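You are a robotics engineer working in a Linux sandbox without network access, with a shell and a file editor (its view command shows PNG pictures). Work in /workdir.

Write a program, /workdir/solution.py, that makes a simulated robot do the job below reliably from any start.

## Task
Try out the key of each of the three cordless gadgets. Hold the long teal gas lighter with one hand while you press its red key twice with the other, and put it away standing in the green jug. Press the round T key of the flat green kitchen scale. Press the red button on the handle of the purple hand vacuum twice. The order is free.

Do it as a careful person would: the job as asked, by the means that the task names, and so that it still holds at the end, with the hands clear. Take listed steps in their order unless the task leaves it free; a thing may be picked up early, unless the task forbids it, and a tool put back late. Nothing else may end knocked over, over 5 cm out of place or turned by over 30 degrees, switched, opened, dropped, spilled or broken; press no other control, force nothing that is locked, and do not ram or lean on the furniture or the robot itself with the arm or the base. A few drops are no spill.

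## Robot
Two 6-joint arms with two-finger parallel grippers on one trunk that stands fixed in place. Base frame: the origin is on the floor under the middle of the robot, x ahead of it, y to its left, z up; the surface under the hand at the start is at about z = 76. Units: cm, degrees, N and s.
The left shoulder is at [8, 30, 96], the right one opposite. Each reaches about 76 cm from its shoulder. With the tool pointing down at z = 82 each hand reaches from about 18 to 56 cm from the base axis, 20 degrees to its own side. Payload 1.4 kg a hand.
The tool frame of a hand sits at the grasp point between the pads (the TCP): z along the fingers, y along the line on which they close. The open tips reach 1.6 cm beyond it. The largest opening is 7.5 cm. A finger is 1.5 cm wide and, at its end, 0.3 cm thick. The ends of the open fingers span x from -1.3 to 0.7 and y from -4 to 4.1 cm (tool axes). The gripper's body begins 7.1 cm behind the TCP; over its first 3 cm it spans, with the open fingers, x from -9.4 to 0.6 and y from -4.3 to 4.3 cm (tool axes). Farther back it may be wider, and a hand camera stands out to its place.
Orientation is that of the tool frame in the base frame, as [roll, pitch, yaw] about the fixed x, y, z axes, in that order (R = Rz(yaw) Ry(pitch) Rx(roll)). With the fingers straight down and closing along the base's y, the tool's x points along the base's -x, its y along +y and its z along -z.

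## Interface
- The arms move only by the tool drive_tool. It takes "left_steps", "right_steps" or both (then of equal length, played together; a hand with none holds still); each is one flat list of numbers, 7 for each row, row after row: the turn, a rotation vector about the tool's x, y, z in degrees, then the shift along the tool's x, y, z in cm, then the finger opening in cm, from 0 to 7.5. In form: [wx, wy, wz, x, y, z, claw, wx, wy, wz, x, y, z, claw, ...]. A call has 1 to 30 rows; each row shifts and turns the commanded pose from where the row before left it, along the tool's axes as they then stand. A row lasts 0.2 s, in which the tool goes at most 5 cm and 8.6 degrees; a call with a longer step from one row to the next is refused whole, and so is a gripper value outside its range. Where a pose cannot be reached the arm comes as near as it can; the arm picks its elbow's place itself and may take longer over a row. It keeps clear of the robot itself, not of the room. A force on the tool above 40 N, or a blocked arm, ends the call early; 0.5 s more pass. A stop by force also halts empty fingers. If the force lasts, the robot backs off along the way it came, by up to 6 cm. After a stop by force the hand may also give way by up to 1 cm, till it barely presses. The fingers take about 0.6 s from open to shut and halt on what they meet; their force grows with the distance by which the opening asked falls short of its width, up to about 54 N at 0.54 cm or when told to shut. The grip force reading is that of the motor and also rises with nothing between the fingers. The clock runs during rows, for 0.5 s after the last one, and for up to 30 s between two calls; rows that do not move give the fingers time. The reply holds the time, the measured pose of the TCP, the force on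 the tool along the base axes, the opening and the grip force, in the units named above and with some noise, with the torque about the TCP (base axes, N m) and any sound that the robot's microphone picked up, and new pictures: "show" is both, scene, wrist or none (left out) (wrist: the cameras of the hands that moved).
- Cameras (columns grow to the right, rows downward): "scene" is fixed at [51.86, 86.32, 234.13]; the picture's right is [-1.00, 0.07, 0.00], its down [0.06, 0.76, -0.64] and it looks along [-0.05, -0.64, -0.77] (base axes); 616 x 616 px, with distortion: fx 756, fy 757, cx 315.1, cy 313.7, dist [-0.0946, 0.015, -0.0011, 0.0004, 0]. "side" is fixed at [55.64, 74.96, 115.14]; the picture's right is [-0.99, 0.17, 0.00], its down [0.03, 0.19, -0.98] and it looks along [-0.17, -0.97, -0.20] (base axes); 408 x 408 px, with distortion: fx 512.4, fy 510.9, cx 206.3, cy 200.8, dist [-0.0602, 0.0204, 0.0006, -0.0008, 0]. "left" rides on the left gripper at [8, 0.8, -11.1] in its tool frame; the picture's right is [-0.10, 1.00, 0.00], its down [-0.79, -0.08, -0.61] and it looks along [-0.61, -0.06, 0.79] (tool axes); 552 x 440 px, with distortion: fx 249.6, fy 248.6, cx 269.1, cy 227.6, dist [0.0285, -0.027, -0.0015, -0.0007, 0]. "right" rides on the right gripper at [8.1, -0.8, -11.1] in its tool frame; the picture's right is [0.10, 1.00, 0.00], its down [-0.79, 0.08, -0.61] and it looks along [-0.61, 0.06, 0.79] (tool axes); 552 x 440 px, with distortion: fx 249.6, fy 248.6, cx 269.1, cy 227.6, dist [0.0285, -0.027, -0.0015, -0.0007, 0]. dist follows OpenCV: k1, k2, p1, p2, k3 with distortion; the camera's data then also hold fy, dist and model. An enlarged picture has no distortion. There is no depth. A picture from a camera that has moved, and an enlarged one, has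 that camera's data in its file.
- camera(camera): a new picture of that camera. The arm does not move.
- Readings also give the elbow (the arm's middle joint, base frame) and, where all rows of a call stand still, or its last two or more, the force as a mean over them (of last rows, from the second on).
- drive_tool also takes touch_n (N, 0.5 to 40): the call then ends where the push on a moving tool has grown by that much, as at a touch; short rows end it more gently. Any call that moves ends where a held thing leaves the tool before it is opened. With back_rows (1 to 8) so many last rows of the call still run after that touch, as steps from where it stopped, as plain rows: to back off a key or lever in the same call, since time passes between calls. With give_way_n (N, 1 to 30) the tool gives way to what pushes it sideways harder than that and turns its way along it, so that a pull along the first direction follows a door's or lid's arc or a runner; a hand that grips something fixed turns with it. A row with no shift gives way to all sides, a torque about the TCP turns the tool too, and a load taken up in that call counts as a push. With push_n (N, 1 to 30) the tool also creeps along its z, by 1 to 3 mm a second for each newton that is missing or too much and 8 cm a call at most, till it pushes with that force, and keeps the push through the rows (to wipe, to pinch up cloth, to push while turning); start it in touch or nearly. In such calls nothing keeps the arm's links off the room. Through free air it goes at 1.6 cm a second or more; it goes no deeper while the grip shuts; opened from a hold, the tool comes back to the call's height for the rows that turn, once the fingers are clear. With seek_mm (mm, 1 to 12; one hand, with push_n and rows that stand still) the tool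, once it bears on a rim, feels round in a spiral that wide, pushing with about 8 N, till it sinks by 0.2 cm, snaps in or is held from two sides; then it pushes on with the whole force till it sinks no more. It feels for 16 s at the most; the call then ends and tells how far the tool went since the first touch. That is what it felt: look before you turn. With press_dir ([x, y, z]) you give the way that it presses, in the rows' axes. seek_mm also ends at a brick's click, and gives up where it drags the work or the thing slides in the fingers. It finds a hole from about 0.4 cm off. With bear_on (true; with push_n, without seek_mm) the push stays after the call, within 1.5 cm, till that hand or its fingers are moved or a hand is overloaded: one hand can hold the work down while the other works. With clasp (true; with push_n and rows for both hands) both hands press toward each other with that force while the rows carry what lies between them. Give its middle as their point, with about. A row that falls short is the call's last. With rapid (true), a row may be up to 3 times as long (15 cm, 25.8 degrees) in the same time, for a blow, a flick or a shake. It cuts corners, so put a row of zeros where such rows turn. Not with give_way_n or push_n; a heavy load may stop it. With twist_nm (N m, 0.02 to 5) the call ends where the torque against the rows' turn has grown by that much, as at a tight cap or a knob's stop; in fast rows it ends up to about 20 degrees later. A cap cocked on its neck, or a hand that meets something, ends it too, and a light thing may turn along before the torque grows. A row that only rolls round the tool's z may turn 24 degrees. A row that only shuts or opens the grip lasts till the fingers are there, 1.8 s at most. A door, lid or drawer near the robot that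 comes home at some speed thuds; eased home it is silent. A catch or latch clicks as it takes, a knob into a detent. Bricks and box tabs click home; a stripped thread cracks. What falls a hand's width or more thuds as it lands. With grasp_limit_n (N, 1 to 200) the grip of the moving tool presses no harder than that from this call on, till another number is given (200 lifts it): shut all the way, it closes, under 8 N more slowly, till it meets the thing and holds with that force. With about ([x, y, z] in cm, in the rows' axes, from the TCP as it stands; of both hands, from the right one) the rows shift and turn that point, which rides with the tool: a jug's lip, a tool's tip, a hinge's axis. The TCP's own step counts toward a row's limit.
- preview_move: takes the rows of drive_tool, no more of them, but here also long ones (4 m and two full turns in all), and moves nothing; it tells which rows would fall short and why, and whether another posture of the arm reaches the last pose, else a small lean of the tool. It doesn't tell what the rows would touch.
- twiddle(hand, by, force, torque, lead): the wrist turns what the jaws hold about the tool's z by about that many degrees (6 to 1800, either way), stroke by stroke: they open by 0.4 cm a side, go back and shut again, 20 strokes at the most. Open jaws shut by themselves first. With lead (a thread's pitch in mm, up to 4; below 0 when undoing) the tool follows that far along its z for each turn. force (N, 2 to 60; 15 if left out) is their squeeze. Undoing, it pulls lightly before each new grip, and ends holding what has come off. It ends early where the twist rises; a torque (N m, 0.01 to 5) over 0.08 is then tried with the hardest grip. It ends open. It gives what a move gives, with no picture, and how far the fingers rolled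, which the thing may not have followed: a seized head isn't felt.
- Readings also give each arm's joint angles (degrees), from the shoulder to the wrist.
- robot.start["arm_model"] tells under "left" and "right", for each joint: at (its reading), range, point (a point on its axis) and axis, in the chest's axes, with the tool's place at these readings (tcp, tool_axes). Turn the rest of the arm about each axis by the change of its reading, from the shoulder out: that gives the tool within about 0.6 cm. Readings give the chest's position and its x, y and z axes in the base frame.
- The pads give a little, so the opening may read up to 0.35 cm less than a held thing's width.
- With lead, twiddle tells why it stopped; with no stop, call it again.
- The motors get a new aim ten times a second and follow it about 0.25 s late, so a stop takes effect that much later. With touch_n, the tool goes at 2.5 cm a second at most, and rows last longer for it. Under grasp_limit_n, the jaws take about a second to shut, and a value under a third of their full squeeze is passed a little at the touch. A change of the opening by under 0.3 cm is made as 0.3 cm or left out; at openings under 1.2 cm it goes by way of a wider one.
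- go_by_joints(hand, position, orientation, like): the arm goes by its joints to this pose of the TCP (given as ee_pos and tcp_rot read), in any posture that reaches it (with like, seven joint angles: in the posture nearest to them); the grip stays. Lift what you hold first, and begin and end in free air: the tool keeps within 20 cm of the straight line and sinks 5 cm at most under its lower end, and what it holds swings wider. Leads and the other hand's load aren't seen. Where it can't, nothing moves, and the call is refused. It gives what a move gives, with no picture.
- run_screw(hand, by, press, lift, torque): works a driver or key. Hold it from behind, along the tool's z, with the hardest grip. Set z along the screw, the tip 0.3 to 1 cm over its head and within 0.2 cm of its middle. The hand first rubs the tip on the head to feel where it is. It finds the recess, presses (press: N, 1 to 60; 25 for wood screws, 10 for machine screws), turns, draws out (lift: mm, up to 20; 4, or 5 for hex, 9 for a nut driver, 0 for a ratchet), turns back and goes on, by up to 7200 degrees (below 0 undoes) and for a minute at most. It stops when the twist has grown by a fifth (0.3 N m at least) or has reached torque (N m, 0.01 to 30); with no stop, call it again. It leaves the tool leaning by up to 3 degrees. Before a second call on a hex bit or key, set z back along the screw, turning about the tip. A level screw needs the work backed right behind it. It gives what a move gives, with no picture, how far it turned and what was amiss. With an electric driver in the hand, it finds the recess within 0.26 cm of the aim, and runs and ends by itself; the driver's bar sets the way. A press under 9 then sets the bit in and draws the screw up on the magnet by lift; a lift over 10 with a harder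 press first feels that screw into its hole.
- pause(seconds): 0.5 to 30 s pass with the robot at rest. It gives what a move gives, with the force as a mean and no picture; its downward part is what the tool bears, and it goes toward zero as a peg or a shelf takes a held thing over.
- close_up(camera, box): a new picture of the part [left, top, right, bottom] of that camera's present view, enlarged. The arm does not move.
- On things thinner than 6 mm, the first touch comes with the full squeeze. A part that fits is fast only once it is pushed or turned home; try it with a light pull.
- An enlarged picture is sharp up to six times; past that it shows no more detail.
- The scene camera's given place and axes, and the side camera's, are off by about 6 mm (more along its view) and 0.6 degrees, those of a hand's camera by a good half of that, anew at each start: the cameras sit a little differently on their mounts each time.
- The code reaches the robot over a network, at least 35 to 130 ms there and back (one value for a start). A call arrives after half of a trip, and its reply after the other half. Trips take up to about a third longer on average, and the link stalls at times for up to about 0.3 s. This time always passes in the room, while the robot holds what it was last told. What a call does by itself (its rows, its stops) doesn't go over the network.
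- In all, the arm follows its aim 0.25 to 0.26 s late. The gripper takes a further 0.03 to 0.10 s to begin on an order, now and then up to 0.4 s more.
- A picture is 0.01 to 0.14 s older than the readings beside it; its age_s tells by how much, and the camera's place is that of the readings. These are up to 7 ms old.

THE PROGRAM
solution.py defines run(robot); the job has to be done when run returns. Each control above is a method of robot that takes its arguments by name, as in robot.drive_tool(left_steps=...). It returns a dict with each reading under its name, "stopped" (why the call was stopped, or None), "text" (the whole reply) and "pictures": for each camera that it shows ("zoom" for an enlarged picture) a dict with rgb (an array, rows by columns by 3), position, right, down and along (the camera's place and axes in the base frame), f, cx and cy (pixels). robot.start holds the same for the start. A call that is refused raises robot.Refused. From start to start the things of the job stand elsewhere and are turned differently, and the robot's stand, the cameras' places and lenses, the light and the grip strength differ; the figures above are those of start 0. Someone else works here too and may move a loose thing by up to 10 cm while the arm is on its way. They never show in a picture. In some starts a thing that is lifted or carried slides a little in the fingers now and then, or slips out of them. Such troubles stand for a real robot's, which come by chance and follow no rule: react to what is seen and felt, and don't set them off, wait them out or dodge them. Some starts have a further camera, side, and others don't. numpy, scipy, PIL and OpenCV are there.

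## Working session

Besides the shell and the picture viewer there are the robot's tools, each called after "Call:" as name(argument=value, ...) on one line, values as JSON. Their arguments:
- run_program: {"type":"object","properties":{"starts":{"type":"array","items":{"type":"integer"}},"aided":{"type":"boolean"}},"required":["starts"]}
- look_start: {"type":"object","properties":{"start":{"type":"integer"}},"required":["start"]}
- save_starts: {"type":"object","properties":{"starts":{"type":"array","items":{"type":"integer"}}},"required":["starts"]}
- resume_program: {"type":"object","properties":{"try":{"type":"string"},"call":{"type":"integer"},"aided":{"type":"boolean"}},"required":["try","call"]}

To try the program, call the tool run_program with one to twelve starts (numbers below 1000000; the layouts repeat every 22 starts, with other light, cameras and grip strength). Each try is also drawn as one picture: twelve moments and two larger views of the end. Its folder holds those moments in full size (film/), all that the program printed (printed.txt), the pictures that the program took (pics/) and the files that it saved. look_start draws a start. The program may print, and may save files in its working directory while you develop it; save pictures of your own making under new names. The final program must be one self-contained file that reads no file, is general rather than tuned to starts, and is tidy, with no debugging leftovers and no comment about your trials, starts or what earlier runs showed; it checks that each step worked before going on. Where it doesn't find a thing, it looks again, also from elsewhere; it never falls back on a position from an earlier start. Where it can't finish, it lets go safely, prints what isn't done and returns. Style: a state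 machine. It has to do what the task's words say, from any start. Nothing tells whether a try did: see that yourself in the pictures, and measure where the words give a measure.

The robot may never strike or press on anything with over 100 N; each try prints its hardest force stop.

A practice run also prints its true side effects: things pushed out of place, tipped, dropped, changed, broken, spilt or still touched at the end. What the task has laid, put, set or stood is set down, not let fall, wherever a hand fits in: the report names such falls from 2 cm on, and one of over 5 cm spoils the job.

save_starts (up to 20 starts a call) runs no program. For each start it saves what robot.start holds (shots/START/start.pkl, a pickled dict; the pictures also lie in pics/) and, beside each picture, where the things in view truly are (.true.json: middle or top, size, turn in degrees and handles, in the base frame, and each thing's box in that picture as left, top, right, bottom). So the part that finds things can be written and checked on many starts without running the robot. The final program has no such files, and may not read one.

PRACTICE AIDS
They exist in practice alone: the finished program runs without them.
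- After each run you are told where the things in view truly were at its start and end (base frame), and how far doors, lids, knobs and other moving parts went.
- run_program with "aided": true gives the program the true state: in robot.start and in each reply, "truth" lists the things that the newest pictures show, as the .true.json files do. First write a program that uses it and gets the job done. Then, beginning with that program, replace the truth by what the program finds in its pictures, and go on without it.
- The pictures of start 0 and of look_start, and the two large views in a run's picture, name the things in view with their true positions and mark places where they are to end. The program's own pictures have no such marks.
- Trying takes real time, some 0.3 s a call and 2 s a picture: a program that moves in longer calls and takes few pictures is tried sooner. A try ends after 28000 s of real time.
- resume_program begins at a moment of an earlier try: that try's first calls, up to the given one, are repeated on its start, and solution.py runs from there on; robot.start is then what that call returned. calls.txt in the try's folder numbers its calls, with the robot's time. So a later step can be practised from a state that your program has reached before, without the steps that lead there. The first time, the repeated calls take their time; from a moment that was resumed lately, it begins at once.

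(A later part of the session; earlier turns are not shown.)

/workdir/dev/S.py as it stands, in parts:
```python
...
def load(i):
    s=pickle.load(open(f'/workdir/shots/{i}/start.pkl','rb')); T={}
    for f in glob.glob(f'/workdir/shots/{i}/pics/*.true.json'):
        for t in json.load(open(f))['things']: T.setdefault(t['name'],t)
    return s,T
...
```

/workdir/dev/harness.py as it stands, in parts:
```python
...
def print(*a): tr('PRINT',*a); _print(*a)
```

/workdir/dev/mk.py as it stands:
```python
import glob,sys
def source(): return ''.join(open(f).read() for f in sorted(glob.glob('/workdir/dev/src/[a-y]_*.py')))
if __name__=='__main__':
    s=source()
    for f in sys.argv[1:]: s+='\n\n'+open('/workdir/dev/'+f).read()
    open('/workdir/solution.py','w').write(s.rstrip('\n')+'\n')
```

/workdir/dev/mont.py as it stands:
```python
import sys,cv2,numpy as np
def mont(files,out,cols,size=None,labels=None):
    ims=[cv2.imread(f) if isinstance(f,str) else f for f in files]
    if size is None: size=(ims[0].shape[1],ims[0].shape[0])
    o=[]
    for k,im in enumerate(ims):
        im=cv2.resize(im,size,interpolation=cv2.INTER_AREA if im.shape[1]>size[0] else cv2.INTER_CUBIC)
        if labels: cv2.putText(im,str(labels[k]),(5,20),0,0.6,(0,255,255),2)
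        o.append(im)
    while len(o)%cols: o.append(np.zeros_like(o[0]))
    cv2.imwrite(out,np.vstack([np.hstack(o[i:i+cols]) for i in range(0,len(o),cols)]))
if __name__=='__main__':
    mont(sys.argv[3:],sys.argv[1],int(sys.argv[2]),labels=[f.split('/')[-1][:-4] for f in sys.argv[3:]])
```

Call:
run_program(starts=[0,2,3,20], aided=true)

```text
start 0: the program ran to its end; ended at 447 s after 271 calls; force stops 0; side effects: none; picture: runs/016_start0/film.png
truly, at the start (base frame, cm): gas lighter middle [51.7, -24.2, 77.5], turned 107.0 degrees; lighter trigger middle [52.9, -28.0, 79.4], slid to -0.0 (shut 0.0, open 0.4); jug middle [62.3, -54.8, 84.0], turned 72.0 degrees; kitchen scale tare button middle [47.5, 1.9, 77.4], slid to -0.0 (shut 0.0, open 0.2); hand vacuum power button middle [66.3, -25.6, 91.2], slid to -0.0 (shut 0.0, open 0.2); capsule lid middle [59.0, 38.3, 100.1], turned to -0.0 degrees (shut 0.0, open 100.0); coffee machine middle [65.7, 37.7, 87.6], turned -95.0 degrees; hand vacuum middle [67.0, -17.6, 83.6], turned -95.0 degrees; coffee key middle [68.1, 33.9, 96.5], slid to -0.0 (shut 0.0, open 0.4); kitchen scale middle [54.0, 5.3, 76.6], turned -95.0 degrees; water tank middle [75.7, 36.7, 86.7], turned -95.0 degrees; coffee machine cord middle [76.4, 27.6, 77.4]; toaster cancel button middle [63.1, 61.1, 79.8], slid to -0.0 (shut 0.0, open 0.2); coffee machine plug middle [81.0, 22.7, 86.0], turned -98.0 degrees; toaster browning dial middle [69.0, 60.1, 79.8], turned to 100.0 degrees (shut 0.0, open 250.0); sixth sideboard door middle [46.5, -17.4, 46.5], turned to 0.0 degrees (shut 0.0, open 95.0)
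truly, at the end (base frame, cm): gas lighter middle [63.0, -52.5, 88.0], turned -21.0 degrees; lighter trigger middle [60.2, -51.3, 91.2], slid to -0.0 (shut 0.0, open 0.4); jug middle [62.3, -54.8, 84.0], turned 72.0 degrees; kitchen scale tare button middle [47.5, 1.9, 77.4], slid to -0.0 (shut 0.0, open 0.2); hand vacuum power button middle [66.3, -25.6, 91.2], slid to -0.0 (shut 0.0, open 0.2); hand vacuum middle [67.0, -17.6, 83.6], turned -95.0 degrees; kitchen scale middle [54.0, 5.3, 76.6], turned -95.0 degrees
truly, parts that move: lighter trigger slides from 0 (shut) to 4 (open) mm: -0 at the start, -0 to 1.2 on the way, -0 at the end; kitchen scale tare button slides from 0 (shut) to 2 (open) mm: -0 at the start, -0 to 2 on the way, -0 at the end; hand vacuum power button slides from 0 (shut) to 2 (open) mm: -0 at the start, -0 to 2 on the way, -0 at the end; capsule lid turns from 0 (shut) to 100 (open) degrees: -0 at the start, -0 to -0 on the way, -0 at the end; coffee key slides from 0 (shut) to 4 (open) mm: -0 at the start, -0 to -0 on the way, -0 at the end; toaster cancel button slides from 0 (shut) to 2 (open) mm: -0 at the start, -0 to -0 on the way, -0 at the end; toaster browning dial turns from 0 (shut) to 250 (open) degrees: 100 at the start, 100 to 100 on the way, 100 at the end; sixth sideboard door turns from 0 (shut) to 95 (open) degrees: 0 at the start, 0 to 0 on the way, 0 at the end
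try_lighter: a move ended early: stopped in row 9 (left hand): the arm was blocked; the commanded pose is now the measured one
try_lighter: a move ended early: stopped in row 8 (left hand): the arm was blocked; the commanded pose is now the measured one
try_lighter: a move ended early: stopped in row 8 (left hand): the arm was blocked; the commanded pose is now the measured one
try_lighter: a move ended early: stopped in row 8 (left hand): the arm was blocked; the commanded pose is now the measured one
try_lighter: a move ended early: stopped in row 8 (left hand): the arm was blocked; the commanded pose is now the measured one
try_lighter: a move ended early: stopped in row 8 (left hand): the arm was blocked; the commanded pose is now the measured one
try_lighter: a move ended early: stopped in row 8 (left hand): the arm was blocked; the commanded pose is now the measured one
try_lighter: a move ended early: stopped in row 8 (left hand): the arm was blocked; the commanded pose is now the measured one
try_lighter: a move ended early: stopped in row 8 (left hand): the arm was blocked; the commanded pose is now the measured one
try_lighter: a move ended early: stopped in row 8 (left hand): the arm was blocked; the commanded pose is now the measured one
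scale tare button','lighter trigger') if n in TRUTH])
                                            ~~~^^
  File "solution.py", line 897, in <lambda>
    self.press(LIGHTER, presser, R, lambda: self.carried().shifted(aim), holder)
                                            ~~~~~~~~~~~~^^
  File "solution.py", line 1136, in carried
    return self.holder.pose() @ self.held
           ~~~~~~~~~~~~~~~~~~~^~~~~~~~~~~
  File "solution.py", line 78, in __matmul__
    return Pose(self.at(other.p), self.R @ other.R)
                        ^^^^^^^
AttributeError: 'NoneType' object has no attribute 'p'

start 2: the program ran to its end; ended at 496 s after 307 calls; force stops 0; side effects: none; picture: runs/016_start2/film.png
truly, at the start (base frame, cm): gas lighter middle [50.6, -23.0, 77.5], turned 92.0 degrees; lighter trigger middle [50.8, -27.0, 79.4], slid to -0.0 (shut 0.0, open 0.4); jug middle [47.2, -54.0, 84.0], turned 47.0 degrees; kitchen scale tare button middle [42.5, 0.7, 77.4], slid to -0.0 (shut 0.0, open 0.2); hand vacuum power button middle [61.3, -26.8, 91.2], slid to -0.0 (shut 0.0, open 0.2); hand vacuum middle [62.0, -18.8, 83.6], turned -95.0 degrees; capsule lid middle [54.0, 38.3, 100.1], turned to -0.0 degrees (shut 0.0, open 100.0); coffee machine middle [60.7, 37.7, 87.6], turned -95.0 degrees; coffee key middle [63.1, 33.9, 96.5], slid to -0.0 (shut 0.0, open 0.4); kitchen scale middle [49.0, 4.1, 76.6], turned -95.0 degrees; water tank middle [70.7, 36.7, 86.7], turned -95.0 degrees; toaster cancel button middle [58.1, 61.1, 79.8], slid to -0.0 (shut 0.0, open 0.2); coffee machine cord middle [71.4, 27.6, 77.4]; sixth sideboard door middle [41.5, -17.4, 46.5], turned to 0.0 degrees (shut 0.0, open 95.0)
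truly, at the end (base frame, cm): gas lighter middle [48.8, -52.0, 88.0], turned -25.0 degrees; lighter trigger middle [46.0, -50.8, 91.2], slid to -0.0 (shut 0.0, open 0.4); jug middle [47.2, -54.0, 84.0], turned 47.0 degrees; kitchen scale tare button middle [42.5, 0.7, 77.4], slid to -0.0 (shut 0.0, open 0.2); hand vacuum power button middle [61.3, -26.8, 91.2], slid to -0.0 (shut 0.0, open 0.2); capsule lid middle [54.0, 38.3, 100.1], turned to -0.0 degrees (shut 0.0, open 100.0); hand vacuum middle [62.0, -18.8, 83.6], turned -95.0 degrees; coffee machine middle [60.7, 37.7, 87.6], turned -95.0 degrees; coffee key middle [63.1, 33.9, 96.5], slid to -0.0 (shut 0.0, open 0.4); kitchen scale middle [49.0, 4.1, 76.6], turned -95.0 degrees
truly, parts that move: lighter trigger slides from 0 (shut) to 4 (open) mm: -0 at the start, -0 to 3 on the way, -0 at the end; kitchen scale tare button slides from 0 (shut) to 2 (open) mm: -0 at the start, -0 to 2 on the way, -0 at the end; hand vacuum power button slides from 0 (shut) to 2 (open) mm: -0 at the start, -0 to 2 on the way, -0 at the end; capsule lid turns from 0 (shut) to 100 (open) degrees: -0 at the start, -0 to -0 on the way, -0 at the end; coffee key slides from 0 (shut) to 4 (open) mm: -0 at the start, -0 to -0 on the way, -0 at the end; toaster cancel button slides from 0 (shut) to 2 (open) mm: -0 at the start, -0 to -0 on the way, -0 at the end; sixth sideboard door turns from 0 (shut) to 95 (open) degrees: 0 at the start, 0 to 0 on the way, 0 at the end; fifth sideboard door turns from 0 (shut) to 95 (open) degrees: 0 at the start, 0 to 0 on the way, 0 at the end
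pick_up: the lighter is not where it was
pick_up: the lighter is not where it was
pick_up: the lighter is not where it was
pick_up: the lighter is not where it was
pick_up: the lighter is not where it was
pick_up: the lighter is not where it was

start 3: the program ran to its end; ended at 270 s after 155 calls; force stops 0; side effects: none; picture: runs/016_start3/film.png
truly, at the start (base frame, cm): gas lighter middle [53.3, -30.5, 77.5], turned -71.0 degrees; lighter trigger middle [52.0, -26.7, 79.4], slid to -0.0 (shut 0.0, open 0.4); jug middle [49.7, -52.3, 84.0], turned 4.0 degrees; kitchen scale tare button middle [47.5, -1.1, 77.4], slid to -0.0 (shut 0.0, open 0.2); hand vacuum power button middle [66.3, -28.6, 91.2], slid to -0.0 (shut 0.0, open 0.2); capsule lid middle [59.0, 38.3, 100.1], turned to -0.0 degrees (shut 0.0, open 100.0); right larder door middle [4.5, -78.7, 99.4], turned to 0.0 degrees (shut 0.0, open 88.0); coffee machine middle [65.7, 37.7, 87.6], turned -95.0 degrees; kitchen scale middle [54.0, 2.3, 76.6], turned -95.0 degrees; water tank middle [75.7, 36.7, 86.7], turned -95.0 degrees; coffee machine cord middle [76.4, 27.6, 77.4]; toaster cancel button middle [63.1, 61.1, 79.8], slid to -0.0 (shut 0.0, open 0.2); coffee machine plug middle [81.0, 22.7, 86.0], turned -98.0 degrees; toaster browning dial middle [69.0, 60.1, 79.8], turned to 100.0 degrees (shut 0.0, open 250.0); fifth sideboard door middle [50.0, 19.7, 46.5], turned to 0.0 degrees (shut 0.0, open 95.0); pea can middle [22.2, -89.5, 123.4], turned -175.0 degrees
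truly, at the end (base frame, cm): gas lighter middle [51.9, -51.5, 88.0], turned -23.0 degrees; lighter trigger middle [48.9, -50.7, 91.2], slid to -0.0 (shut 0.0, open 0.4); jug middle [49.7, -52.3, 84.0], turned 4.0 degrees; kitchen scale tare button middle [47.5, -1.1, 77.4], slid to -0.0 (shut 0.0, open 0.2); hand vacuum power button middle [66.3, -28.6, 91.2], slid to -0.0 (shut 0.0, open 0.2); hand vacuum middle [67.0, -20.6, 83.6], turned -95.0 degrees; kitchen scale middle [54.0, 2.3, 76.6], turned -95.0 degrees
truly, parts that move: lighter trigger slides from 0 (shut) to 4 (open) mm: -0 at the start, -0 to 2.4 on the way, -0 at the end; kitchen scale tare button slides from 0 (shut) to 2 (open) mm: -0 at the start, -0 to 2 on the way, -0 at the end; hand vacuum power button slides from 0 (shut) to 2 (open) mm: -0 at the start, -0 to 2 on the way, -0 at the end; capsule lid turns from 0 (shut) to 100 (open) degrees: -0 at the start, -0 to -0 on the way, -0 at the end; right larder door turns from 0 (shut) to 88 (open) degrees: 0 at the start, 0 to 0 on the way, 0 at the end; toaster cancel button slides from 0 (shut) to 2 (open) mm: -0 at the start, -0 to -0 on the way, -0 at the end; toaster browning dial turns from 0 (shut) to 250 (open) degrees: 100 at the start, 100 to 100 on the way, 100 at the end; fifth sideboard door turns from 0 (shut) to 95 (open) degrees: 0 at the start, 0 to 0 on the way, 0 at the end
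try_lighter: a move ended early: stopped in row 9 (left hand): the arm was blocked; the commanded pose is now the measured one
try_lighter: a move ended early: stopped in row 9 (left hand): the arm was blocked; the commanded pose is now the measured one
scale tare button','lighter trigger') if n in TRUTH])
                                            ~~~^^
  File "solution.py", line 897, in <lambda>
    self.press(LIGHTER, presser, R, lambda: self.carried().shifted(aim), holder)
                                            ~~~~~~~~~~~~^^
  File "solution.py", line 1136, in carried
    return self.holder.pose() @ self.held
           ~~~~~~~~~~~~~~~~~~~^~~~~~~~~~~
  File "solution.py", line 78, in __matmul__
    return Pose(self.at(other.p), self.R @ other.R)
                        ^^^^^^^
AttributeError: 'NoneType' object has no attribute 'p'

start 20: the program ran to its end; ended at 330 s after 199 calls; force stops 0; side effects: lighter is still touched; picture: runs/016_start20/film.png
truly, at the start (base frame, cm): gas lighter middle [55.4, -18.6, 77.5], turned 58.0 degrees; lighter trigger middle [53.3, -22.0, 79.4], slid to -0.0 (shut 0.0, open 0.4); jug middle [67.3, -50.1, 84.0], turned 93.0 degrees; kitchen scale tare button middle [52.5, 2.9, 77.4], slid to -0.0 (shut 0.0, open 0.2); hand vacuum power button middle [71.3, -24.6, 91.2], slid to -0.0 (shut 0.0, open 0.2); capsule lid middle [64.0, 38.3, 100.1], turned to -0.0 degrees (shut 0.0, open 100.0); coffee machine middle [70.7, 37.7, 87.6], turned -95.0 degrees; kitchen scale middle [59.0, 6.3, 76.6], turned -95.0 degrees; hand vacuum middle [72.0, -16.6, 83.6], turned -95.0 degrees; coffee key middle [73.1, 33.9, 96.5], slid to -0.0 (shut 0.0, open 0.4); cup middle [57.9, -47.1, 58.5],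 turned -95.0 degrees; water tank middle [80.7, 36.7, 86.7], turned -95.0 degrees; toaster cancel button middle [68.1, 61.1, 79.8], slid to -0.0 (shut 0.0, open 0.2); coffee machine cord middle [81.4, 27.6, 77.4]
truly, at the end (base frame, cm): gas lighter middle [67.3, -47.3, 88.1], turned -11.0 degrees; lighter trigger middle [64.2, -46.9, 91.3], slid to -0.0 (shut 0.0, open 0.4); jug middle [67.3, -50.1, 84.0], turned 93.0 degrees; kitchen scale tare button middle [52.5, 2.9, 77.4], slid to -0.0 (shut 0.0, open 0.2); hand vacuum power button middle [71.3, -24.6, 91.2], slid to -0.0 (shut 0.0, open 0.2); hand vacuum middle [72.0, -16.6, 83.6], turned -95.0 degrees; kitchen scale middle [59.0, 6.3, 76.6], turned -95.0 degrees
truly, parts that move: lighter trigger slides from 0 (shut) to 4 (open) mm: -0 at the start, -0 to 1.3 on the way, -0 at the end; kitchen scale tare button slides from 0 (shut) to 2 (open) mm: -0 at the start, -0 to 2 on the way, -0 at the end; hand vacuum power button slides from 0 (shut) to 2 (open) mm: -0 at the start, -0 to 2 on the way, -0 at the end; capsule lid turns from 0 (shut) to 100 (open) degrees: -0 at the start, -0 to -0 on the way, -0 at the end; coffee key slides from 0 (shut) to 4 (open) mm: -0 at the start, -0 to -0 on the way, -0 at the end; toaster cancel button slides from 0 (shut) to 2 (open) mm: -0 at the start, -0 to -0 on the way, -0 at the end; fifth sideboard door turns from 0 (shut) to 95 (open) degrees: 0 at the start, 0 to 0 on the way, 0 at the end; sixth sideboard door turns from 0 (shut) to 95 (open) degrees: 0 at the start, 0 to 0 on the way, 0 at the end
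pick_up: the lighter is not where it was
try_lighter: a move ended early: stopped in row 9 (left hand): the arm was blocked; the commanded pose is now the measured one
try_lighter: a move ended early: stopped in row 9 (left hand): the arm was blocked; the commanded pose is now the measured one
scale tare button','lighter trigger') if n in TRUTH])
                                            ~~~^^
  File "solution.py", line 897, in <lambda>
    self.press(LIGHTER, presser, R, lambda: self.carried().shifted(aim), holder)
                                            ~~~~~~~~~~~~^^
  File "solution.py", line 1136, in carried
    return self.holder.pose() @ self.held
           ~~~~~~~~~~~~~~~~~~~^~~~~~~~~~~
  File "solution.py", line 78, in __matmul__
    return Pose(self.at(other.p), self.R @ other.R)
                        ^^^^^^^
AttributeError: 'NoneType' object has no attribute 'p'
```

```bash
cd /workdir/dev; for s in 0 3; do echo "--- $s"; sed -n '/== pick_up/,$p' ../runs/016_start$s/trace.txt | cut -c1-190 | head -75; done
```

```text
--- 0
[65] == pick_up t=116
[70]     fit jug 1 [[8, 15]]
[70]   at jug [ 62.91 -52.59  92.13] yaw -106 up [0. 0. 1.] | err [-0.12 -0.03  0.13] true -108.0
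[73]     fit lighter 1 [[24, 24], [24, 24]]
[73]   at lighter [ 53.14 -27.91  79.95] yaw 107 up [0. 0. 1.] | err [0.24 0.09 0.15] true (107.0, 0)
[74]   grip Grip(lean=20, slant=10, side=1, back=2.5)
[78]     fit lighter 1 [[24, 24], [24, 24]]
[78]   at lighter [ 53.05 -28.04  79.75] yaw 107 up [ 0. -0.  1.] | err [ 0.15 -0.04 -0.05] true (107.0, 0)
[88]     fit lighter 1 [[12, 12], [24, 24]]
[88]   hold [ 2.86  0.03 -0.27] [  0.4  -16.63  -0.62] gap 2.34 lighter [ 52.67 -28.16  83.76] yaw 108 up [-0.14 -0.1   0.98] | err [ 0.23 -0.04 -0.03] true (108.0, 10)
[88] == try_lighter t=157
[92]     fit lighter 1 [[12, 12], [24, 24]]
[92]   hold [ 2.87 -0.03  0.47] [  0.7  -24.49  -0.75] gap 2.34 lighter [ 53.37 -15.01  83.63] yaw 89 up [-0.16  0.14  0.98] | err [ 0.14  0.11 -0.05] true (87.0, 15)
[98]     fit lighter 1 [[6, 6], [24, 24]]
[98]     fit lighter 1 [[16, 16], [24, 24]]
[98]     fit lighter 1 [[6, 6], [24, 24]]
[98]   hold [2.82 0.03 0.46] [  1.79 -26.27  -1.93] gap 2.34 lighter [ 53.39 -14.98  83.56] yaw 90 up [-0.14  0.17  0.97] | err [ 0.16  0.14 -0.03] true (87.0, 15)
[99]     fit lighter 2 [[28, 28], [48, 48]]
[99]   sight [ 0.2  -0.21  0.09]
[100]     off [ 0.   -0.13  1.65] F [-5.3, 4.4, 1.9] clicks 3 now [-0.0, -0.0, -0.0]
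[101]     off [-0.15 -0.08  1.11] F [-2.7, 1.8, 2.2] clicks 3 now [-0.0, -0.0, -0.0]
[101]    push
[102]     off [-0.05  0.14 -0.51] F [-1.3, 2.1, 8.1] clicks 3 now [-0.0, -0.0, 0.08]
[103]   ! stopped in row 9 (left hand): the arm was blocked; the commanded pose is now the measured one ['stops so far: 1', 'stopped in row 9 (left hand): the arm was blocked; the commanded 
[103] PRINT try_lighter: a move ended early: stopped in row 9 (left hand): the arm was blocked; the commanded pose is now the measured one
[103] == recover t=184
[105]   ! None ['stops so far: 1']
[105]     off [2.15 1.19 1.65] F [3.3, -3.0, -3.7] clicks 3 now [-0.0, -0.0, -0.0]
[105] == try_lighter t=188
[106]   ! None ['stops so far: 1']
[106]     off [3.37 2.04 2.73] F [1.9, -1.8, -4.3] clicks 3 now [-0.0, -0.0, -0.0]
[107]   ! None ['stops so far: 1']
[107]     off [1.61 0.92 2.45] F [-4.4, 3.0, 0.9] clicks 3 now [-0.0, -0.0, -0.0]
[111]     fit lighter 1 [[4, 4], [24, 24]]
[111]     fit lighter 1 [[16, 16], [24, 24]]
[111]     fit lighter 1 [[4, 4], [24, 24]]
[111]   hold [2.87 0.07 0.38] [  1.62 -25.13  -1.31] gap 2.34 lighter [ 53.03 -15.14  83.06] yaw 90 up [-0.13  0.17  0.98] | err [ 0.19  0.18 -0.03] true (88.0, 14)
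[112]     fit lighter 2 [[29, 29], [48, 48]]
[112]   sight [ 0.1  -0.27  0.09]
[113]   ! None ['stops so far: 1']
[113]     off [0.41 0.08 0.83] F [-4.8, 4.3, 1.1] clicks 3 now [-0.0, -0.0, -0.0]
[114]   ! None ['stops so far: 1']
[114]     off [ 0.29 -0.11  0.55] F [-1.8, 2.5, 1.6] clicks 3 now [-0.0, -0.0, -0.0]
[115]   ! None ['stops so far: 1']
[115]     off [0.2  0.11 0.53] F [-2.2, 2.1, 1.1] clicks 3 now [-0.0, -0.0, -0.0]
[116]   ! None ['stops so far: 1']
[116]     off [0.28 0.24 0.41] F [-2.5, 2.2, -0.4] clicks 3 now [-0.0, -0.0, -0.0]
[116]    push
[117]   ! None ['stops so far: 1']
[117]     off [ 0.12  0.13 -0.68] F [-4.7, 3.0, 8.9] clicks 3 now [-0.0, -0.0, 0.12]
[118]   ! stopped in row 8 (left hand): the arm was blocked; the commanded pose is now the measured one ['stops so far: 2', 'stopped in row 8 (left hand): the arm was blocked; the commanded 
[118] PRINT try_lighter: a move ended early: stopped in row 8 (left hand): the arm was blocked; the commanded pose is now the measured one
[118] == recover t=208
[120]   ! None ['stops so far: 2']
[120]     off [1.94 1.04 1.71] F [4.7, -3.2, -2.5] clicks 3 now [-0.0, -0.0, -0.0]
[120] == try_lighter t=211
[121]   ! None ['stops so far: 2']
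[121]     off [3.62 1.77 2.97] F [4.8, -3.1, -2.8] clicks 3 now [-0.0, -0.0, -0.0]
[122]   ! None ['stops so far: 2']
[122]     off [1.95 1.06 2.28] F [-3.9, 3.8, 0.7] clicks 3 now [-0.0, -0.0, -0.0]
[126]     fit lighter 1 [[6, 6], [24, 24]]
[126]     fit lighter 1 [[16, 16], [24, 24]]
[126]     fit lighter 1 [[6, 6], [24, 24]]
[126]   hold [2.84 0.08 0.4 ] [  1.8  -24.62  -1.38] gap 2.34 lighter [ 52.91 -15.3   82.84] yaw 90 up [-0.12  0.17  0.98] | err [ 0.17  0.22 -0.04] true (88.0, 14)
[127]     fit lighter 2 [[29, 29], [48, 48]]
[127]   sight [ 0.13 -0.32  0.1 ]
[128]   ! None ['stops so far: 2']
[128]     off [0.68 0.13 0.75] F [-5.7, 3.1, 1.2] clicks 3 now [-0.0, -0.0, -0.0]
[129]   ! None ['stops so far: 2']
[129]     off [0.34 0.2  0.45] F [-3.1, 3.0, 1.9] clicks 3 now [-0.0, -0.0, -0.0]
[130]   ! None ['stops so far: 2']
[130]     off [0.21 0.09 0.72] F [-1.5, 0.8, 0.5] clicks 3 now [-0.0, -0.0, -0.0]
[131]   ! None ['stops so far: 2']
[131]     off [0.26 0.15 0.64] F [-2.2, 2.3, -0.1] clicks 3 now [-0.0, -0.0, -0.0]
[131]    push
--- 3
[67] == pick_up t=116
[72]     fit jug 1 [[15, 15]]
[72]   at jug [ 52.72 -52.14  92.2 ] yaw -176 up [ 0. -0.  1.] | err [0.68 0.   0.2 ] true -176.0
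[75]     fit lighter 1 [[24, 24], [24, 24]]
[75]   at lighter [ 52.09 -26.51  80.02] yaw -71 up [ 0. -0.  1.] | err [0.09 0.19 0.22] true (-71.0, 0)
[76]   grip Grip(lean=30, slant=0, side=1, back=2.5)
[80]     fit lighter 1 [[24, 24], [24, 24]]
[80]   at lighter [ 52.01 -26.47  79.8 ] yaw -71 up [ 0. -0.  1.] | err [0.01 0.23 0.  ] true (-71.0, 0)
[89]     fit lighter 1 [[12, 12], [24, 24]]
[89]   hold [ 2.89 -0.03  0.16] [ -1.2  -32.17   0.15] gap 2.32 lighter [ 52.05 -26.52  83.81] yaw -72 up [ 0.03 -0.03  1.  ] | err [-0.05  0.18  0.01] true (-71.0, 0)
[89] == try_lighter t=152
[96]     fit lighter 1 [[12, 12], [24, 24]]
[96]   hold [2.79 0.02 1.04] [  0.23 -32.97  -1.15] gap 2.32 lighter [ 53.74 -15.43  83.67] yaw 92 up [-0.15  0.03  0.99] | err [ 0.1   0.14 -0.22] true (90.0, 10)
[102]     fit lighter 1 [[6, 6], [24, 24]]
[102]     fit lighter 1 [[16, 16], [24, 24]]
[102]     fit lighter 1 [[7, 7], [24, 24]]
[102]   hold [2.78 0.02 1.16] [  0.48 -35.5   -1.26] gap 2.32 lighter [ 53.75 -15.38  83.57] yaw 92 up [-0.15  0.07  0.99] | err [ 0.12  0.19 -0.23] true (90.0, 10)
[103]     fit lighter 2 [[28, 28], [48, 48]]
[103]   sight [ 0.24 -0.3   0.31]
[104]     off [-0.14 -0.17  1.74] F [-4.6, 4.2, 1.3] clicks 3 now [-0.0, -0.0, -0.0]
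[105]     off [-0.11 -0.11  1.23] F [-1.1, 2.2, 1.6] clicks 3 now [-0.0, -0.0, -0.0]
[105]    push
[106]     off [-0.09 -0.13 -0.6 ] F [-5.6, 3.7, 8.3] clicks 3 now [-0.0, -0.0, 0.19]
[107]   ! stopped in row 9 (left hand): the arm was blocked; the commanded pose is now the measured one ['heard: click', 'stops so far: 1', 'stopped in row 9 (left hand): the arm was blocked
[107] PRINT try_lighter: a move ended early: stopped in row 9 (left hand): the arm was blocked; the commanded pose is now the measured one
[107] == recover t=198
[109]   ! None ['stops so far: 1']
[109]     off [1.98 1.53 1.78] F [2.2, -1.5, -1.7] clicks 4 now [-0.0, -0.0, -0.0]
[109] == try_lighter t=202
[110]   ! None ['stops so far: 1']
[110]     off [3.7  1.96 2.58] F [-0.5, -1.0, 0.5] clicks 4 now [-0.0, -0.0, -0.0]
[111]   ! None ['stops so far: 1']
[111]     off [1.72 1.03 2.52] F [-4.4, 2.9, 1.1] clicks 4 now [-0.0, -0.0, -0.0]
[115]     fit lighter 1 [[8, 8], [24, 24]]
[115]     fit lighter 1 [[16, 16], [24, 24]]
[115]     fit lighter 1 [[8, 8], [24, 24]]
[115]   hold [2.8  0.03 1.13] [  0.69 -35.06  -1.37] gap 2.32 lighter [ 53.56 -15.49  83.11] yaw 92 up [-0.14  0.07  0.99] | err [ 0.01  0.38 -0.19] true (90.0, 10)
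[116]     fit lighter 2 [[29, 29], [48, 48]]
[116]   sight [ 0.24 -0.48  0.24]
[117]   ! None ['stops so far: 1']
[117]     off [0.47 0.08 0.91] F [-5.4, 4.5, 0.2] clicks 4 now [-0.0, -0.0, -0.0]
[118]   ! None ['stops so far: 1']
[118]     off [ 0.14 -0.03  0.85] F [-2.3, 2.4, 1.8] clicks 4 now [-0.0, -0.0, -0.0]
[118]    push
[119]   ! None ['stops so far: 1']
[119]     off [ 0.08  0.13 -0.72] F [-9.7, 5.5, 8.3] clicks 4 now [-0.0, -0.0, 0.24]
[120]   ! stopped in row 9 (left hand): the arm was blocked; the commanded pose is now the measured one ['heard: click', 'stops so far: 2', 'stopped in row 9 (left hand): the arm was blocked
[120] PRINT try_lighter: a move ended early: stopped in row 9 (left hand): the arm was blocked; the commanded pose is now the measured one
[120] == recover t=219
[122]   ! None ['stops so far: 2']
[122]     off [2.78 1.43 1.53] F [4.6, -2.7, -2.2] clicks 5 now [-0.0, -0.0, -0.0]
[122] == stow t=223
[123]   ! None ['stops so far: 2']
[123]     off [44.28 13.63 24.41] F [2.7, -0.5, 0.6] clicks 5 now [-0.0, -0.0, -0.0]
[124]   ! None ['stops so far: 2']
[125]   ! None ['stops so far: 2']
[125]     off [  8.81 -67.1   45.27] F [3.6, -0.4, 1.6] clicks 5 now [-0.0, -0.0, -0.0]
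[126]   ! None ['stops so far: 2']
[126]     off [  7.42 -67.37  46.2 ] F [3.3, -0.4, 1.5] clicks 5 now [-0.0, -0.0, -0.0]
[127]   ! None ['stops so far: 2']
[127]     off [  5.4  -18.37  15.59] F [-2.4, 5.8, -0.9] clicks 5 now [-0.0, -0.0, -0.0]
[130]     fit jug 1 [[18, 19]]
[133]     fit lighter 1 [[12, 12], [24, 24]]
[133]     fit lighter 1 [[13, 19], [24, 24]]
[133]     fit lighter 1 [[12, 12], [24, 24]]
[133]   hold [2.71 0.06 1.18] [ -0.3  -36.83   0.42] gap 2.32 lighter [ 48.21 -50.79 110.33] yaw 5 up [-0.9   0.42 -0.13] | err [0.47 0.14 0.17] true (8.0, 97)
[134]   ! None ['stops so far: 2']
[134]     off [  4.61 -18.8   14.68] F [-3.5, 6.1, -1.0] clicks 5 now [-0.0, -0.0, -0.0]
[137]     fit jug 1 [[18, 19]]
[140]     fit lighter 1 [[12, 12], [24, 24]]
[140]     fit lighter 1 [[14, 18], [24, 24]]
[140]     fit lighter 1 [[12, 12], [24, 24]]
[140]   hold [2.66 0.05 1.27] [  0.1  -36.34   0.84] gap 2.32 lighter [ 48.05 -50.57 109.98] yaw -6 up [-0.91  0.4  -0.11] | err [0.52 0.17 0.22] true (-8.0, 96)
[141]   ! None ['stops so far: 2']
[141]     off [  2.75 -18.73  14.86] F [-2.6, 5.9, -0.6] clicks 5 now [-0.0, -0.0, -0.0]
```

View /workdir/runs/016_start0/film.png

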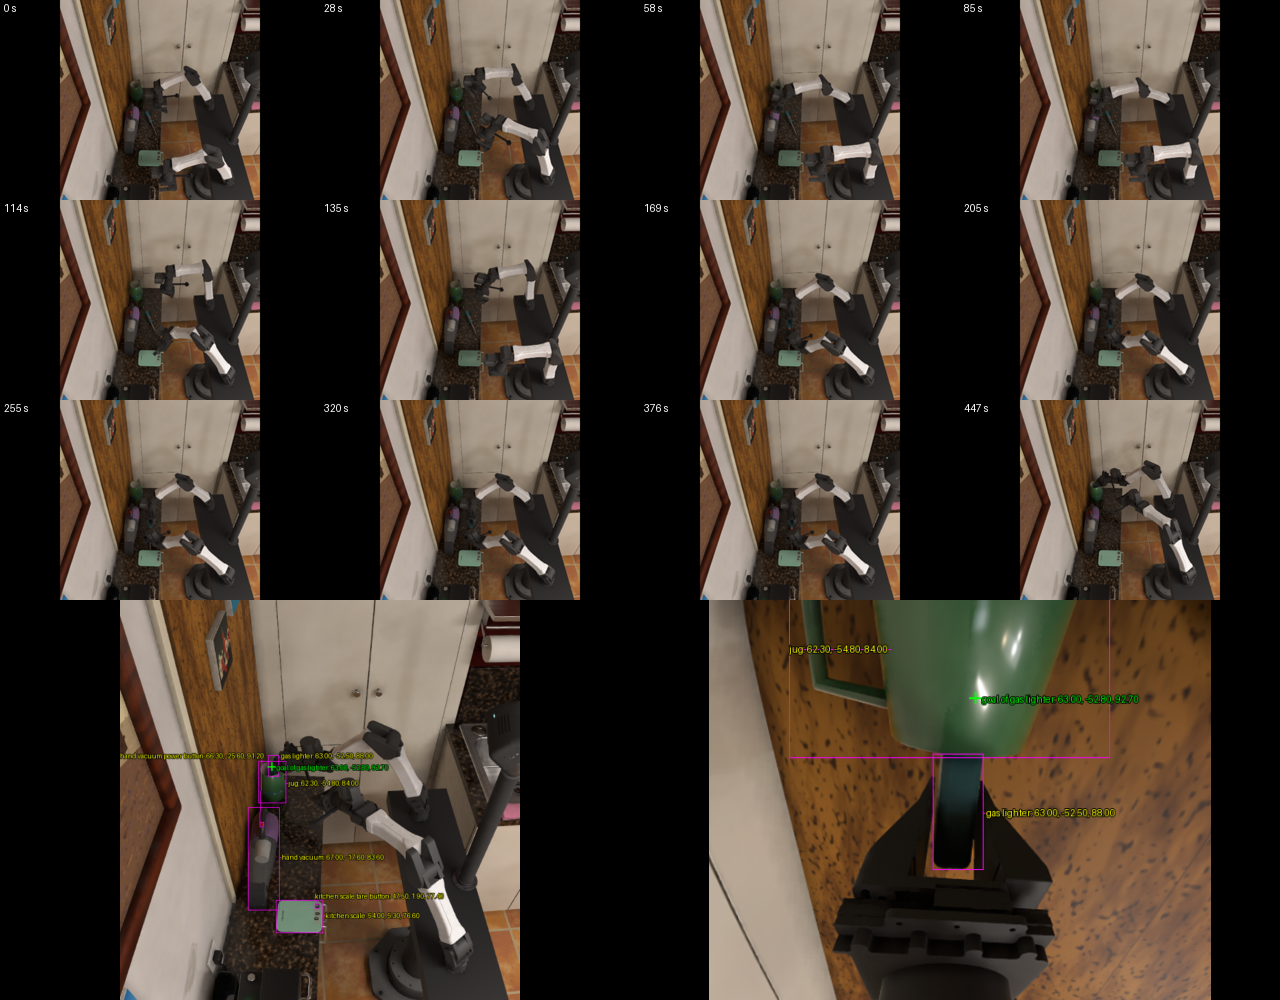

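```bash
cd /workdir/dev; cat S.py | head -60; cat > t23.py <<'E'
import pickle,sys,numpy as np
np.set_printoptions(precision=2,suppress=True,linewidth=200)
L=pickle.load(open('/workdir/runs/%s/log.pkl'%sys.argv[1],'rb'))
for i in range(int(sys.argv[2]),int(sys.argv[3])):
    n,k,r,_=L[i]
    if n!='drive_tool': print(i,n); continue
    print(i,'t',r['time'],r['stopped'],r.get('heard'))
    for h in ('left','right'):
        if h+'_steps' in k:
            s=np.array(k[h+'_steps']).reshape(-1,7)
            print('   ',h,len(s),'turn',s[:,:3].sum(0),'shift',s[:,3:6].sum(0),'maxrow',np.linalg.norm(s[:,3:6],axis=1).max().round(2),np.linalg.norm(s[:,:3],axis=1).max().round(2),'pos',r[h+'_ee_pos'],'F',r[h+'_contact_force'])
E
python3 t23.py 016_start0 100 106; grep -n "push" -A8 ../runs/011_start17/trace.txt | tail -24 | cut -c1-150
```

```text
import sys,pickle,glob,json,time
sys.path.insert(0,'/workdir/dev')
import mk
open('/tmp/solsrc.py','w').write(mk.source())
__name__,_n="S",__name__
exec(compile(mk.source(),'/tmp/solsrc.py','exec'))
from mont import mont
np.set_printoptions(precision=2, suppress=True, linewidth=200)
def load(i):
    s=pickle.load(open(f'/workdir/shots/{i}/start.pkl','rb')); T={}
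    for f in glob.glob(f'/workdir/shots/{i}/pics/*.true.json'):
        for t in json.load(open(f))['things']: T.setdefault(t['name'],t)
    return s,T
def getlog(run):
    d=sorted(glob.glob(f'/workdir/runs/{run}'))[-1]; L=pickle.load(open(d+'/log.pkl','rb'))
    F={}
    for i,(n,k,r,_) in enumerate(L):
        for c,p in r.get('pictures',{}).items():
            if c not in F: F[c]=sorted(f for f in glob.glob(f'{d}/pics/*.png') if (('zoom' in f) if c=='zoom' else f.endswith(c+'.png') and 'zoom' not in f))
            p['rgb']=cv2.imread(F[c].pop(0))[...,::-1].copy()
    return L
class Replay:
    class Refused(Exception): pass
    def __init__(s,L): s.L=L; s.start=L[0][2]; s.i=0
    def __getattr__(s,n):
        def g(**k):
            s.i+=1
            if s.i>=len(s.L) or s.L[s.i][0]!=n: raise KeyboardInterrupt('replay diverged at %d'%s.i)
            return s.L[s.i][2]
        return g
def viewsof(L,arms,upto=None):
    V={}; q={}
    for i,(n,k,r,_) in enumerate(L[:upto]):
        for a in arms:
            a.note(r)
        for c,p in r.get('pictures',{}).items():
            h=k['camera'] if c=='zoom' else c
            if h in HANDS and i: a=arms[HANDS.index(h)]; V[i]=View(p,a,arms)
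    return V
def bgr(v): return v.rgb[...,::-1].copy()

def calibrated(run):
    "log, arms, views, counter; cached"
    import os
    L=getlog(run); arms=[Arm(L[0][2],h) for h in HANDS]; V=viewsof(L,arms); f='/tmp/cal_%s.pkl'%run
    if not os.path.exists(f): z=calibrate(arms,list(V.values())[:12]); pickle.dump((z,[(a.offset,a.mount,a.shift) for a in arms]),open(f,'wb'))
    z,c=pickle.load(open(f,'rb'))
    for a,x in zip(arms,c): a.offset,a.mount,a.shift=x
    for v in V.values(): v.place()
    return L,arms,V,np.median(z[:,2])
def runs(pre): return [(d.split('/')[-1],int(d.split('start')[1])) for d in sorted(glob.glob('/workdir/runs/'+pre+'*'))]

def truepose(T,thing):
    if thing is LIGHTER: return Pose(np.array(T['lighter trigger']['centre'])+[0,0,.4],rot([0,0,T['gas lighter']['yaw']]))
    if thing is VACUUM: return Pose(np.array(T['hand vacuum power button']['centre'])+[0,0,.2],rot([0,0,85]))
    if thing is SCALE: return Pose(np.array(T['kitchen scale tare button']['centre'])+[0,0,.1],rot([0,0,-5]))
    y=T['jug']['yaw']; return Pose(np.array(T['jug']['centre'])+8*UP+2.35*heading(y),rot([0,0,y+180]))
def draw(v,thing,pose,im=None):
    im=bgr(v) if im is None else im
    for c,b in thing.parts:
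100 t 173.8 None None
    left 5 turn [ 0.93 -0.62 -1.81] shift [ 0.11 -0.28  2.57] maxrow 1.3 1.06 pos [52.78, -13.45, 85.92] F [-5.3, 4.4, 1.9]
101 t 175.4 None None
    left 5 turn [1.72 0.99 0.87] shift [0.36 0.47 0.19] maxrow 0.32 1.09 pos [52.74, -13.71, 85.36] F [-2.7, 1.8, 2.2]
102 t 181.1 None None
    left 25 turn [-8.11  0.12 -3.09] shift [1.42 8.01 0.5 ] maxrow 0.9 1.42 pos [52.7, -13.71, 83.66] F [-1.3, 2.1, 8.1]
    right 25 turn [-3.49  5.85 -1.76] shift [ 2.69  1.81 -2.1 ] maxrow 0.5 0.91 pos [52.92, -17.26, 84.16] F [-5.2, -2.5, -5.4]
103 t 184.0 stopped in row 9 (left hand): the arm was blocked; the commanded pose is now the measured one None
    left 9 turn [-6.06  0.87 -2.54] shift [0.88 3.94 0.17] maxrow 0.78 1.27 pos [52.68, -13.86, 84.32] F [2.4, 0.0, -0.6]
    right 9 turn [-1.89  3.35 -1.14] shift [ 1.61  1.01 -1.15] maxrow 0.43 0.78 pos [52.73, -17.76, 83.61] F [0.4, 0.2, -0.6]
104 pause
105 t 187.7 None None
    left 7 turn [-6.81 -0.38 -0.26] shift [-0.38 -1.13 -3.31] maxrow 1.09 2.1 pos [51.45, -11.32, 84.84] F [3.3, -3.0, -3.7]
51-[77]     off [-0.03 -0.05 -0.27] F [-1.3, 0.7, 6.5] key [42.5   4.17 77.62] clicks 3
52-[78]     off [ 0.02 -0.03 -0.13] F [-3.1, 2.7, 1.6] key [42.5   4.17 77.62] clicks 3
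53-[79]     off [ 0.6  -0.44  1.71] F [2.4, -1.4, -1.4] key [42.5   4.17 77.62] clicks 3
54-[80] == pick_up t=118
--
75:[123]    push
76-[124]     off [-0.11 -0.46 -0.07] F [-4.5, 3.0, 3.7] key [ 49.73 -15.63  84.33] clicks 3
77-[125]     off [-0.12 -0.52 -0.1 ] F [-3.0, 2.1, 1.7] key [ 49.74 -15.62  84.34] clicks 3
78-[126]     off [-0.16 -0.44 -0.24] F [-5.6, 3.9, 3.9] key [ 49.72 -15.53  84.4 ] clicks 3
79-[127]     off [-0.16 -0.4  -0.43] F [-6.6, 4.6, 5.0] key [ 49.68 -15.45  84.45] clicks 3
80-[128]     off [-0.19 -0.43 -0.59] F [-8.4, 4.9, 4.5] key [ 49.55 -15.34  84.36] clicks 3
81-[129]   ! None ['heard: click']
82-[129]     off [-0.13 -0.45 -0.78] F [-10.3, 5.9, 5.4] key [ 49.53 -15.24  84.45] clicks 4
83-[130]     off [-0.12 -0.36 -0.92] F [-9.1, 4.9, 6.9] key [ 49.51 -15.18  84.5 ] clicks 4
--
95:[144]    push
96-[145]     off [ 0.07  0.09 -0.03] F [-4.6, 3.0, 2.3] key [ 49.63 -15.83  84.14] clicks 4
97-[146]     off [ 0.16  0.13 -0.14] F [-5.0, 4.3, 2.6] key [ 49.64 -15.83  84.18] clicks 4
98-[147]     off [ 0.2   0.2  -0.26] F [-7.2, 4.3, 3.9] key [ 49.67 -15.83  84.22] clicks 4
99-[148]     off [ 0.24  0.17 -0.39] F [-3.8, 4.2, 4.7] key [ 49.67 -15.8   84.28] clicks 4
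100-[149]   ! None ['heard: click']
101-[149]     off [ 0.28  0.23 -0.59] F [-4.1, 4.0, 4.9] key [ 49.67 -15.77  84.33] clicks 5
102-[150]     off [ 0.24  0.21 -0.76] F [-7.6, 5.6, 6.5] key [ 49.6  -15.65  84.31] clicks 5
103-[151]     off [ 0.2   0.26 -0.95] F [-6.9, 3.4, 7.9] key [ 49.6  -15.54  84.45] clicks 5
```

```bash
cd /workdir/dev; sed -n '/== pick_up/,$p' ../runs/016_start2/trace.txt | grep -v "fit " | cut -c1-170 | head -120
```

```text
[65] == pick_up t=108
[70]   at jug [ 48.99 -52.06  92.05] yaw -133 up [-0.  0.  1.] | err [0.19 0.22 0.05] true -133.0
[73]   at lighter [ 50.89 -27.02  79.95] yaw 92 up [0. 0. 1.] | err [ 0.09 -0.02  0.15] true (92.0, 0)
[74]   grip Grip(lean=10, slant=10, side=-1, back=-1.5)
[78]   at lighter [ 48.84 -34.81  79.88] yaw -104 up [-0. -0.  1.] | err [-1.96 -7.81  0.08] true (92.0, 0)
[78] PRINT pick_up: the lighter is not where it was
[78] == recover t=133
[80] == pick_up t=137
[84]   at jug [ 49.05 -51.99  92.08] yaw -133 up [-0.  0.  1.] | err [0.25 0.29 0.08] true -133.0
[87]   at lighter [ 50.96 -27.17  79.95] yaw 92 up [0. 0. 1.] | err [ 0.16 -0.17  0.15] true (92.0, 0)
[88]   grip Grip(lean=10, slant=10, side=-1, back=-1.5)
[92]   at lighter [ 48.79 -34.76  79.88] yaw -105 up [-0. -0.  1.] | err [-2.01 -7.76  0.08] true (92.0, 0)
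[92] PRINT pick_up: the lighter is not where it was
[92] == recover t=156
[94] == pick_up t=160
[98]   at jug [ 49.07 -52.08  92.07] yaw -133 up [-0.  0.  1.] | err [0.26 0.2  0.07] true -133.0
[101]   at lighter [ 51.   -27.08  79.93] yaw 92 up [ 0. -0.  1.] | err [ 0.2  -0.08  0.13] true (92.0, 0)
[102]   grip Grip(lean=10, slant=10, side=-1, back=-1.5)
[106]   at lighter [ 49.55 -35.23  79.88] yaw -99 up [-0. -0.  1.] | err [-1.25 -8.23  0.08] true (92.0, 0)
[106] PRINT pick_up: the lighter is not where it was
[106] == recover t=180
[108] == pick_up t=183
[112]   at jug [ 49.1  -52.06  92.06] yaw -133 up [-0.  0.  1.] | err [0.3  0.22 0.06] true -133.0
[115]   at lighter [ 50.99 -27.09  79.93] yaw 92 up [0. 0. 1.] | err [ 0.19 -0.09  0.13] true (92.0, 0)
[116]   grip Grip(lean=10, slant=10, side=-1, back=-1.5)
[120]   at lighter [ 48.73 -34.8   79.89] yaw -104 up [-0. -0.  1.] | err [-2.07 -7.8   0.09] true (92.0, 0)
[120] PRINT pick_up: the lighter is not where it was
[120] == recover t=203
[122] == pick_up t=207
[126]   at jug [ 49.12 -52.    92.06] yaw -133 up [-0.  0.  1.] | err [0.32 0.28 0.06] true -133.0
[129]   at lighter [ 50.95 -27.04  79.94] yaw 92 up [0. 0. 1.] | err [ 0.15 -0.04  0.14] true (92.0, 0)
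[130]   grip Grip(lean=10, slant=10, side=-1, back=-1.5)
[134]   at lighter [ 49.   -35.03  79.87] yaw -103 up [ 0. -0.  1.] | err [-1.8  -8.03  0.07] true (92.0, 0)
[134] PRINT pick_up: the lighter is not where it was
[134] == recover t=227
[136] == pick_up t=230
[140]   at jug [ 49.08 -52.07  92.07] yaw -133 up [-0.  0.  1.] | err [0.28 0.21 0.07] true -133.0
[143]   at lighter [ 51.01 -27.03  79.95] yaw 91 up [ 0. -0.  1.] | err [ 0.21 -0.03  0.15] true (92.0, 0)
[144]   grip Grip(lean=0, slant=10, side=-1, back=-1.5)
[148]   at lighter [ 50.83 -27.01  79.66] yaw 92 up [ 0. -0.  1.] | err [ 0.03 -0.01 -0.14] true (92.0, 0)
[158]   hold [ 1.49 -0.01 -1.25] [   1.65   -0.05 -179.56] gap 2.33 lighter [ 50.44 -27.09  83.77] yaw 91 up [-0.17 -0.03  0.99] | err [ 0.02 -0.09 -0.02] true (92.0, 11)
[158] == shift t=263
[161]   hold [ 1.5  -0.03 -1.29] [   2.94    0.31 -179.3 ] gap 2.33 lighter [ 46.35 -24.12  83.83] yaw 85 up [-0.   -0.02  1.  ] | err [-0.05 -0.13 -0.07] true (86.0, 1)
[165]   at lighter [ 46.35 -24.    79.87] yaw 85 up [0. 0. 1.] | err [ 0.05 -0.1   0.07] true (85.0, 0)
[166] == pick_up t=275
[170]   at jug [ 49.06 -52.12  92.08] yaw -134 up [-0.01  0.    1.  ] | err [0.26 0.16 0.08] true -133.0
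[173]   at lighter [ 46.48 -23.89  79.89] yaw 84 up [0. 0. 1.] | err [0.18 0.01 0.09] true (85.0, 0)
[174]   grip Grip(lean=30, slant=0, side=1, back=2.5)
[178]   at lighter [ 53.48 -19.76  79.78] yaw 85 up [ 0. -0.  1.] | err [ 0.08  0.04 -0.02] true (86.0, 0)
[178] PRINT pick_up: the lighter is not where it was
[178] == recover t=295
[179] == pick_up t=297
[185]   at jug [ 49.15 -51.96  92.06] yaw -134 up [-0.01  0.    1.  ] | err [0.35 0.32 0.06] true -133.0
[188]   at lighter [ 53.53 -19.78  79.94] yaw 86 up [ 0. -0.  1.] | err [0.13 0.02 0.14] true (86.0, 0)
[189]   grip Grip(lean=30, slant=30, side=-1, back=2.5)
[193]   at lighter [ 53.54 -19.56  79.69] yaw 85 up [0. 0. 1.] | err [ 0.14  0.24 -0.11] true (86.0, 0)
[202]   hold [-2.18 -0.11  1.26] [ -39.42   -2.67 -175.51] gap 2.29 lighter [ 52.62 -19.47  82.84] yaw 87 up [-0.47 -0.03  0.88] | err [0.02 0.22 0.18] true (85.0, 29)
[202] == shift t=334
[205]   hold [-2.12 -0.06  1.17] [ -42.45   -2.31 -174.62] gap 2.29 lighter [ 50.18 -20.17  83.69] yaw 69 up [0.02 0.04 1.  ] | err [-0.03  0.19  0.09] true (70.0, 5)
[209]   at lighter [ 50.37 -20.    79.87] yaw 70 up [0. 0. 1.] | err [-0.03  0.3   0.07] true (70.0, 0)
[210] == pick_up t=348
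[215]   at jug [ 49.07 -52.    92.08] yaw -133 up [-0.01  0.    1.  ] | err [0.27 0.29 0.08] true -133.0
[218]   at lighter [ 50.54 -20.22  79.88] yaw 69 up [ 0. -0.  1.] | err [0.14 0.08 0.08] true (70.0, 0)
[219]   grip Grip(lean=30, slant=0, side=1, back=2.5)
[223]   at lighter [ 50.44 -20.21  79.86] yaw 69 up [ 0. -0.  1.] | err [0.04 0.09 0.06] true (70.0, 0)
[234]   hold [ 2.99  0.04 -0.25] [  1.67 -29.49  -1.76] gap 2.33 lighter [ 50.55 -20.26  84.19] yaw 71 up [ 0.02 -0.02  1.  ] | err [0.15 0.04 0.09] true (69.0, 0)
[234] == try_lighter t=383
[237]   hold [ 2.93  0.12 -0.2 ] [  1.44 -28.63  -2.09] gap 2.33 lighter [ 48.77 -15.2   84.39] yaw 91 up [-0.18 -0.    0.98] | err [ 0.14  0.09 -0.  ] true (88.0, 11)
[243]   hold [ 3.04  0.07 -0.34] [  1.46 -30.18  -2.48] gap 2.33 lighter [ 48.74 -15.17  84.6 ] yaw 91 up [-0.18  0.02  0.98] | err [0.12 0.02 0.21] true (88.0, 11)
[244]   sight [-0.09 -0.33 -0.08]
[245]     off [-0.22 -0.2   1.71] F [-5.2, 4.3, 0.6] clicks 3 now [-0.0, -0.0, -0.0]
[246]     off [0.06 0.04 1.07] F [-3.1, 1.9, 1.0] clicks 3 now [-0.0, -0.0, -0.0]
[246]    push
[247]     off [-0.15 -0.13 -0.51] F [0.6, 0.7, 6.8] clicks 3 now [-0.0, -0.0, 0.16]
[248]   ! None ['heard: click']
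[248]     off [-0.07  0.01 -0.99] F [-1.3, 0.9, 11.4] clicks 4 now [-0.0, -0.0, 0.27]
[249]     off [0.05 0.14 1.25] F [3.2, -2.2, -1.9] clicks 4 now [-0.0, -0.0, -0.0]
[250]     off [3.02 0.01 3.98] F [4.6, -2.4, -0.8] clicks 4 now [-0.0, -0.0, -0.0]
[250] == try_lighter t=410
[256]   hold [ 3.06  0.08 -0.41] [  1.28 -30.88  -2.39] gap 2.33 lighter [ 48.69 -15.13  84.44] yaw 91 up [-0.18  0.04  0.98] | err [0.07 0.06 0.25] true (88.0, 12)
[257]   sight [-0.13 -0.33 -0.1 ]
[258]     off [-0.19 -0.24  1.75] F [-5.5, 4.4, 1.6] clicks 4 now [-0.0, -0.0, -0.0]
[259]     off [-0.07 -0.07  1.17] F [1.4, -0.3, 1.9] clicks 4 now [-0.0, -0.0, -0.0]
[259]    push
[260]     off [-0.01 -0.07 -0.58] F [2.5, -0.8, 8.3] clicks 4 now [-0.0, -0.0, 0.18]
[261]   ! None ['heard: click']
[261]     off [ 0.02  0.04 -0.95] F [-2.8, 1.8, 11.2] clicks 5 now [-0.0, -0.0, 0.3]
[262]     off [0.1  0.23 1.39] F [5.2, -3.8, -1.2] clicks 5 now [-0.0, -0.0, -0.0]
[263]     off [3.08 0.1  3.75] F [5.7, -2.9, -0.7] clicks 5 now [-0.0, -0.0, -0.0]
[263] == stow t=430
[274]   hold [ 2.85 -0.02  0.15] [ -1.   -30.57  -1.53] gap 2.33 lighter [ 45.1  -49.78 110.95] yaw -16 up [-0.88  0.47 -0.11] | err [ 0.54 -0.18  0.19] true (-7.0, 96)
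[281]   hold [2.8  0.03 0.17] [ -1.6  -30.32  -1.68] gap 2.33 lighter [ 44.67 -49.79 110.16] yaw -28 up [-0.89  0.45 -0.12] | err [ 0.61 -0.29  0.2 ] true (-20.0, 96)
[292]   hold [2.74 0.   0.16] [ -1.39 -29.5   -1.47] gap 2.33 lighter [ 46.18 -50.61  96.61] yaw -28 up [-0.88  0.45 -0.11] | err [ 0.52 -0.3   0.16] true (-20.0, 97)
[301] == verify t=483
[304] == finish t=485
```

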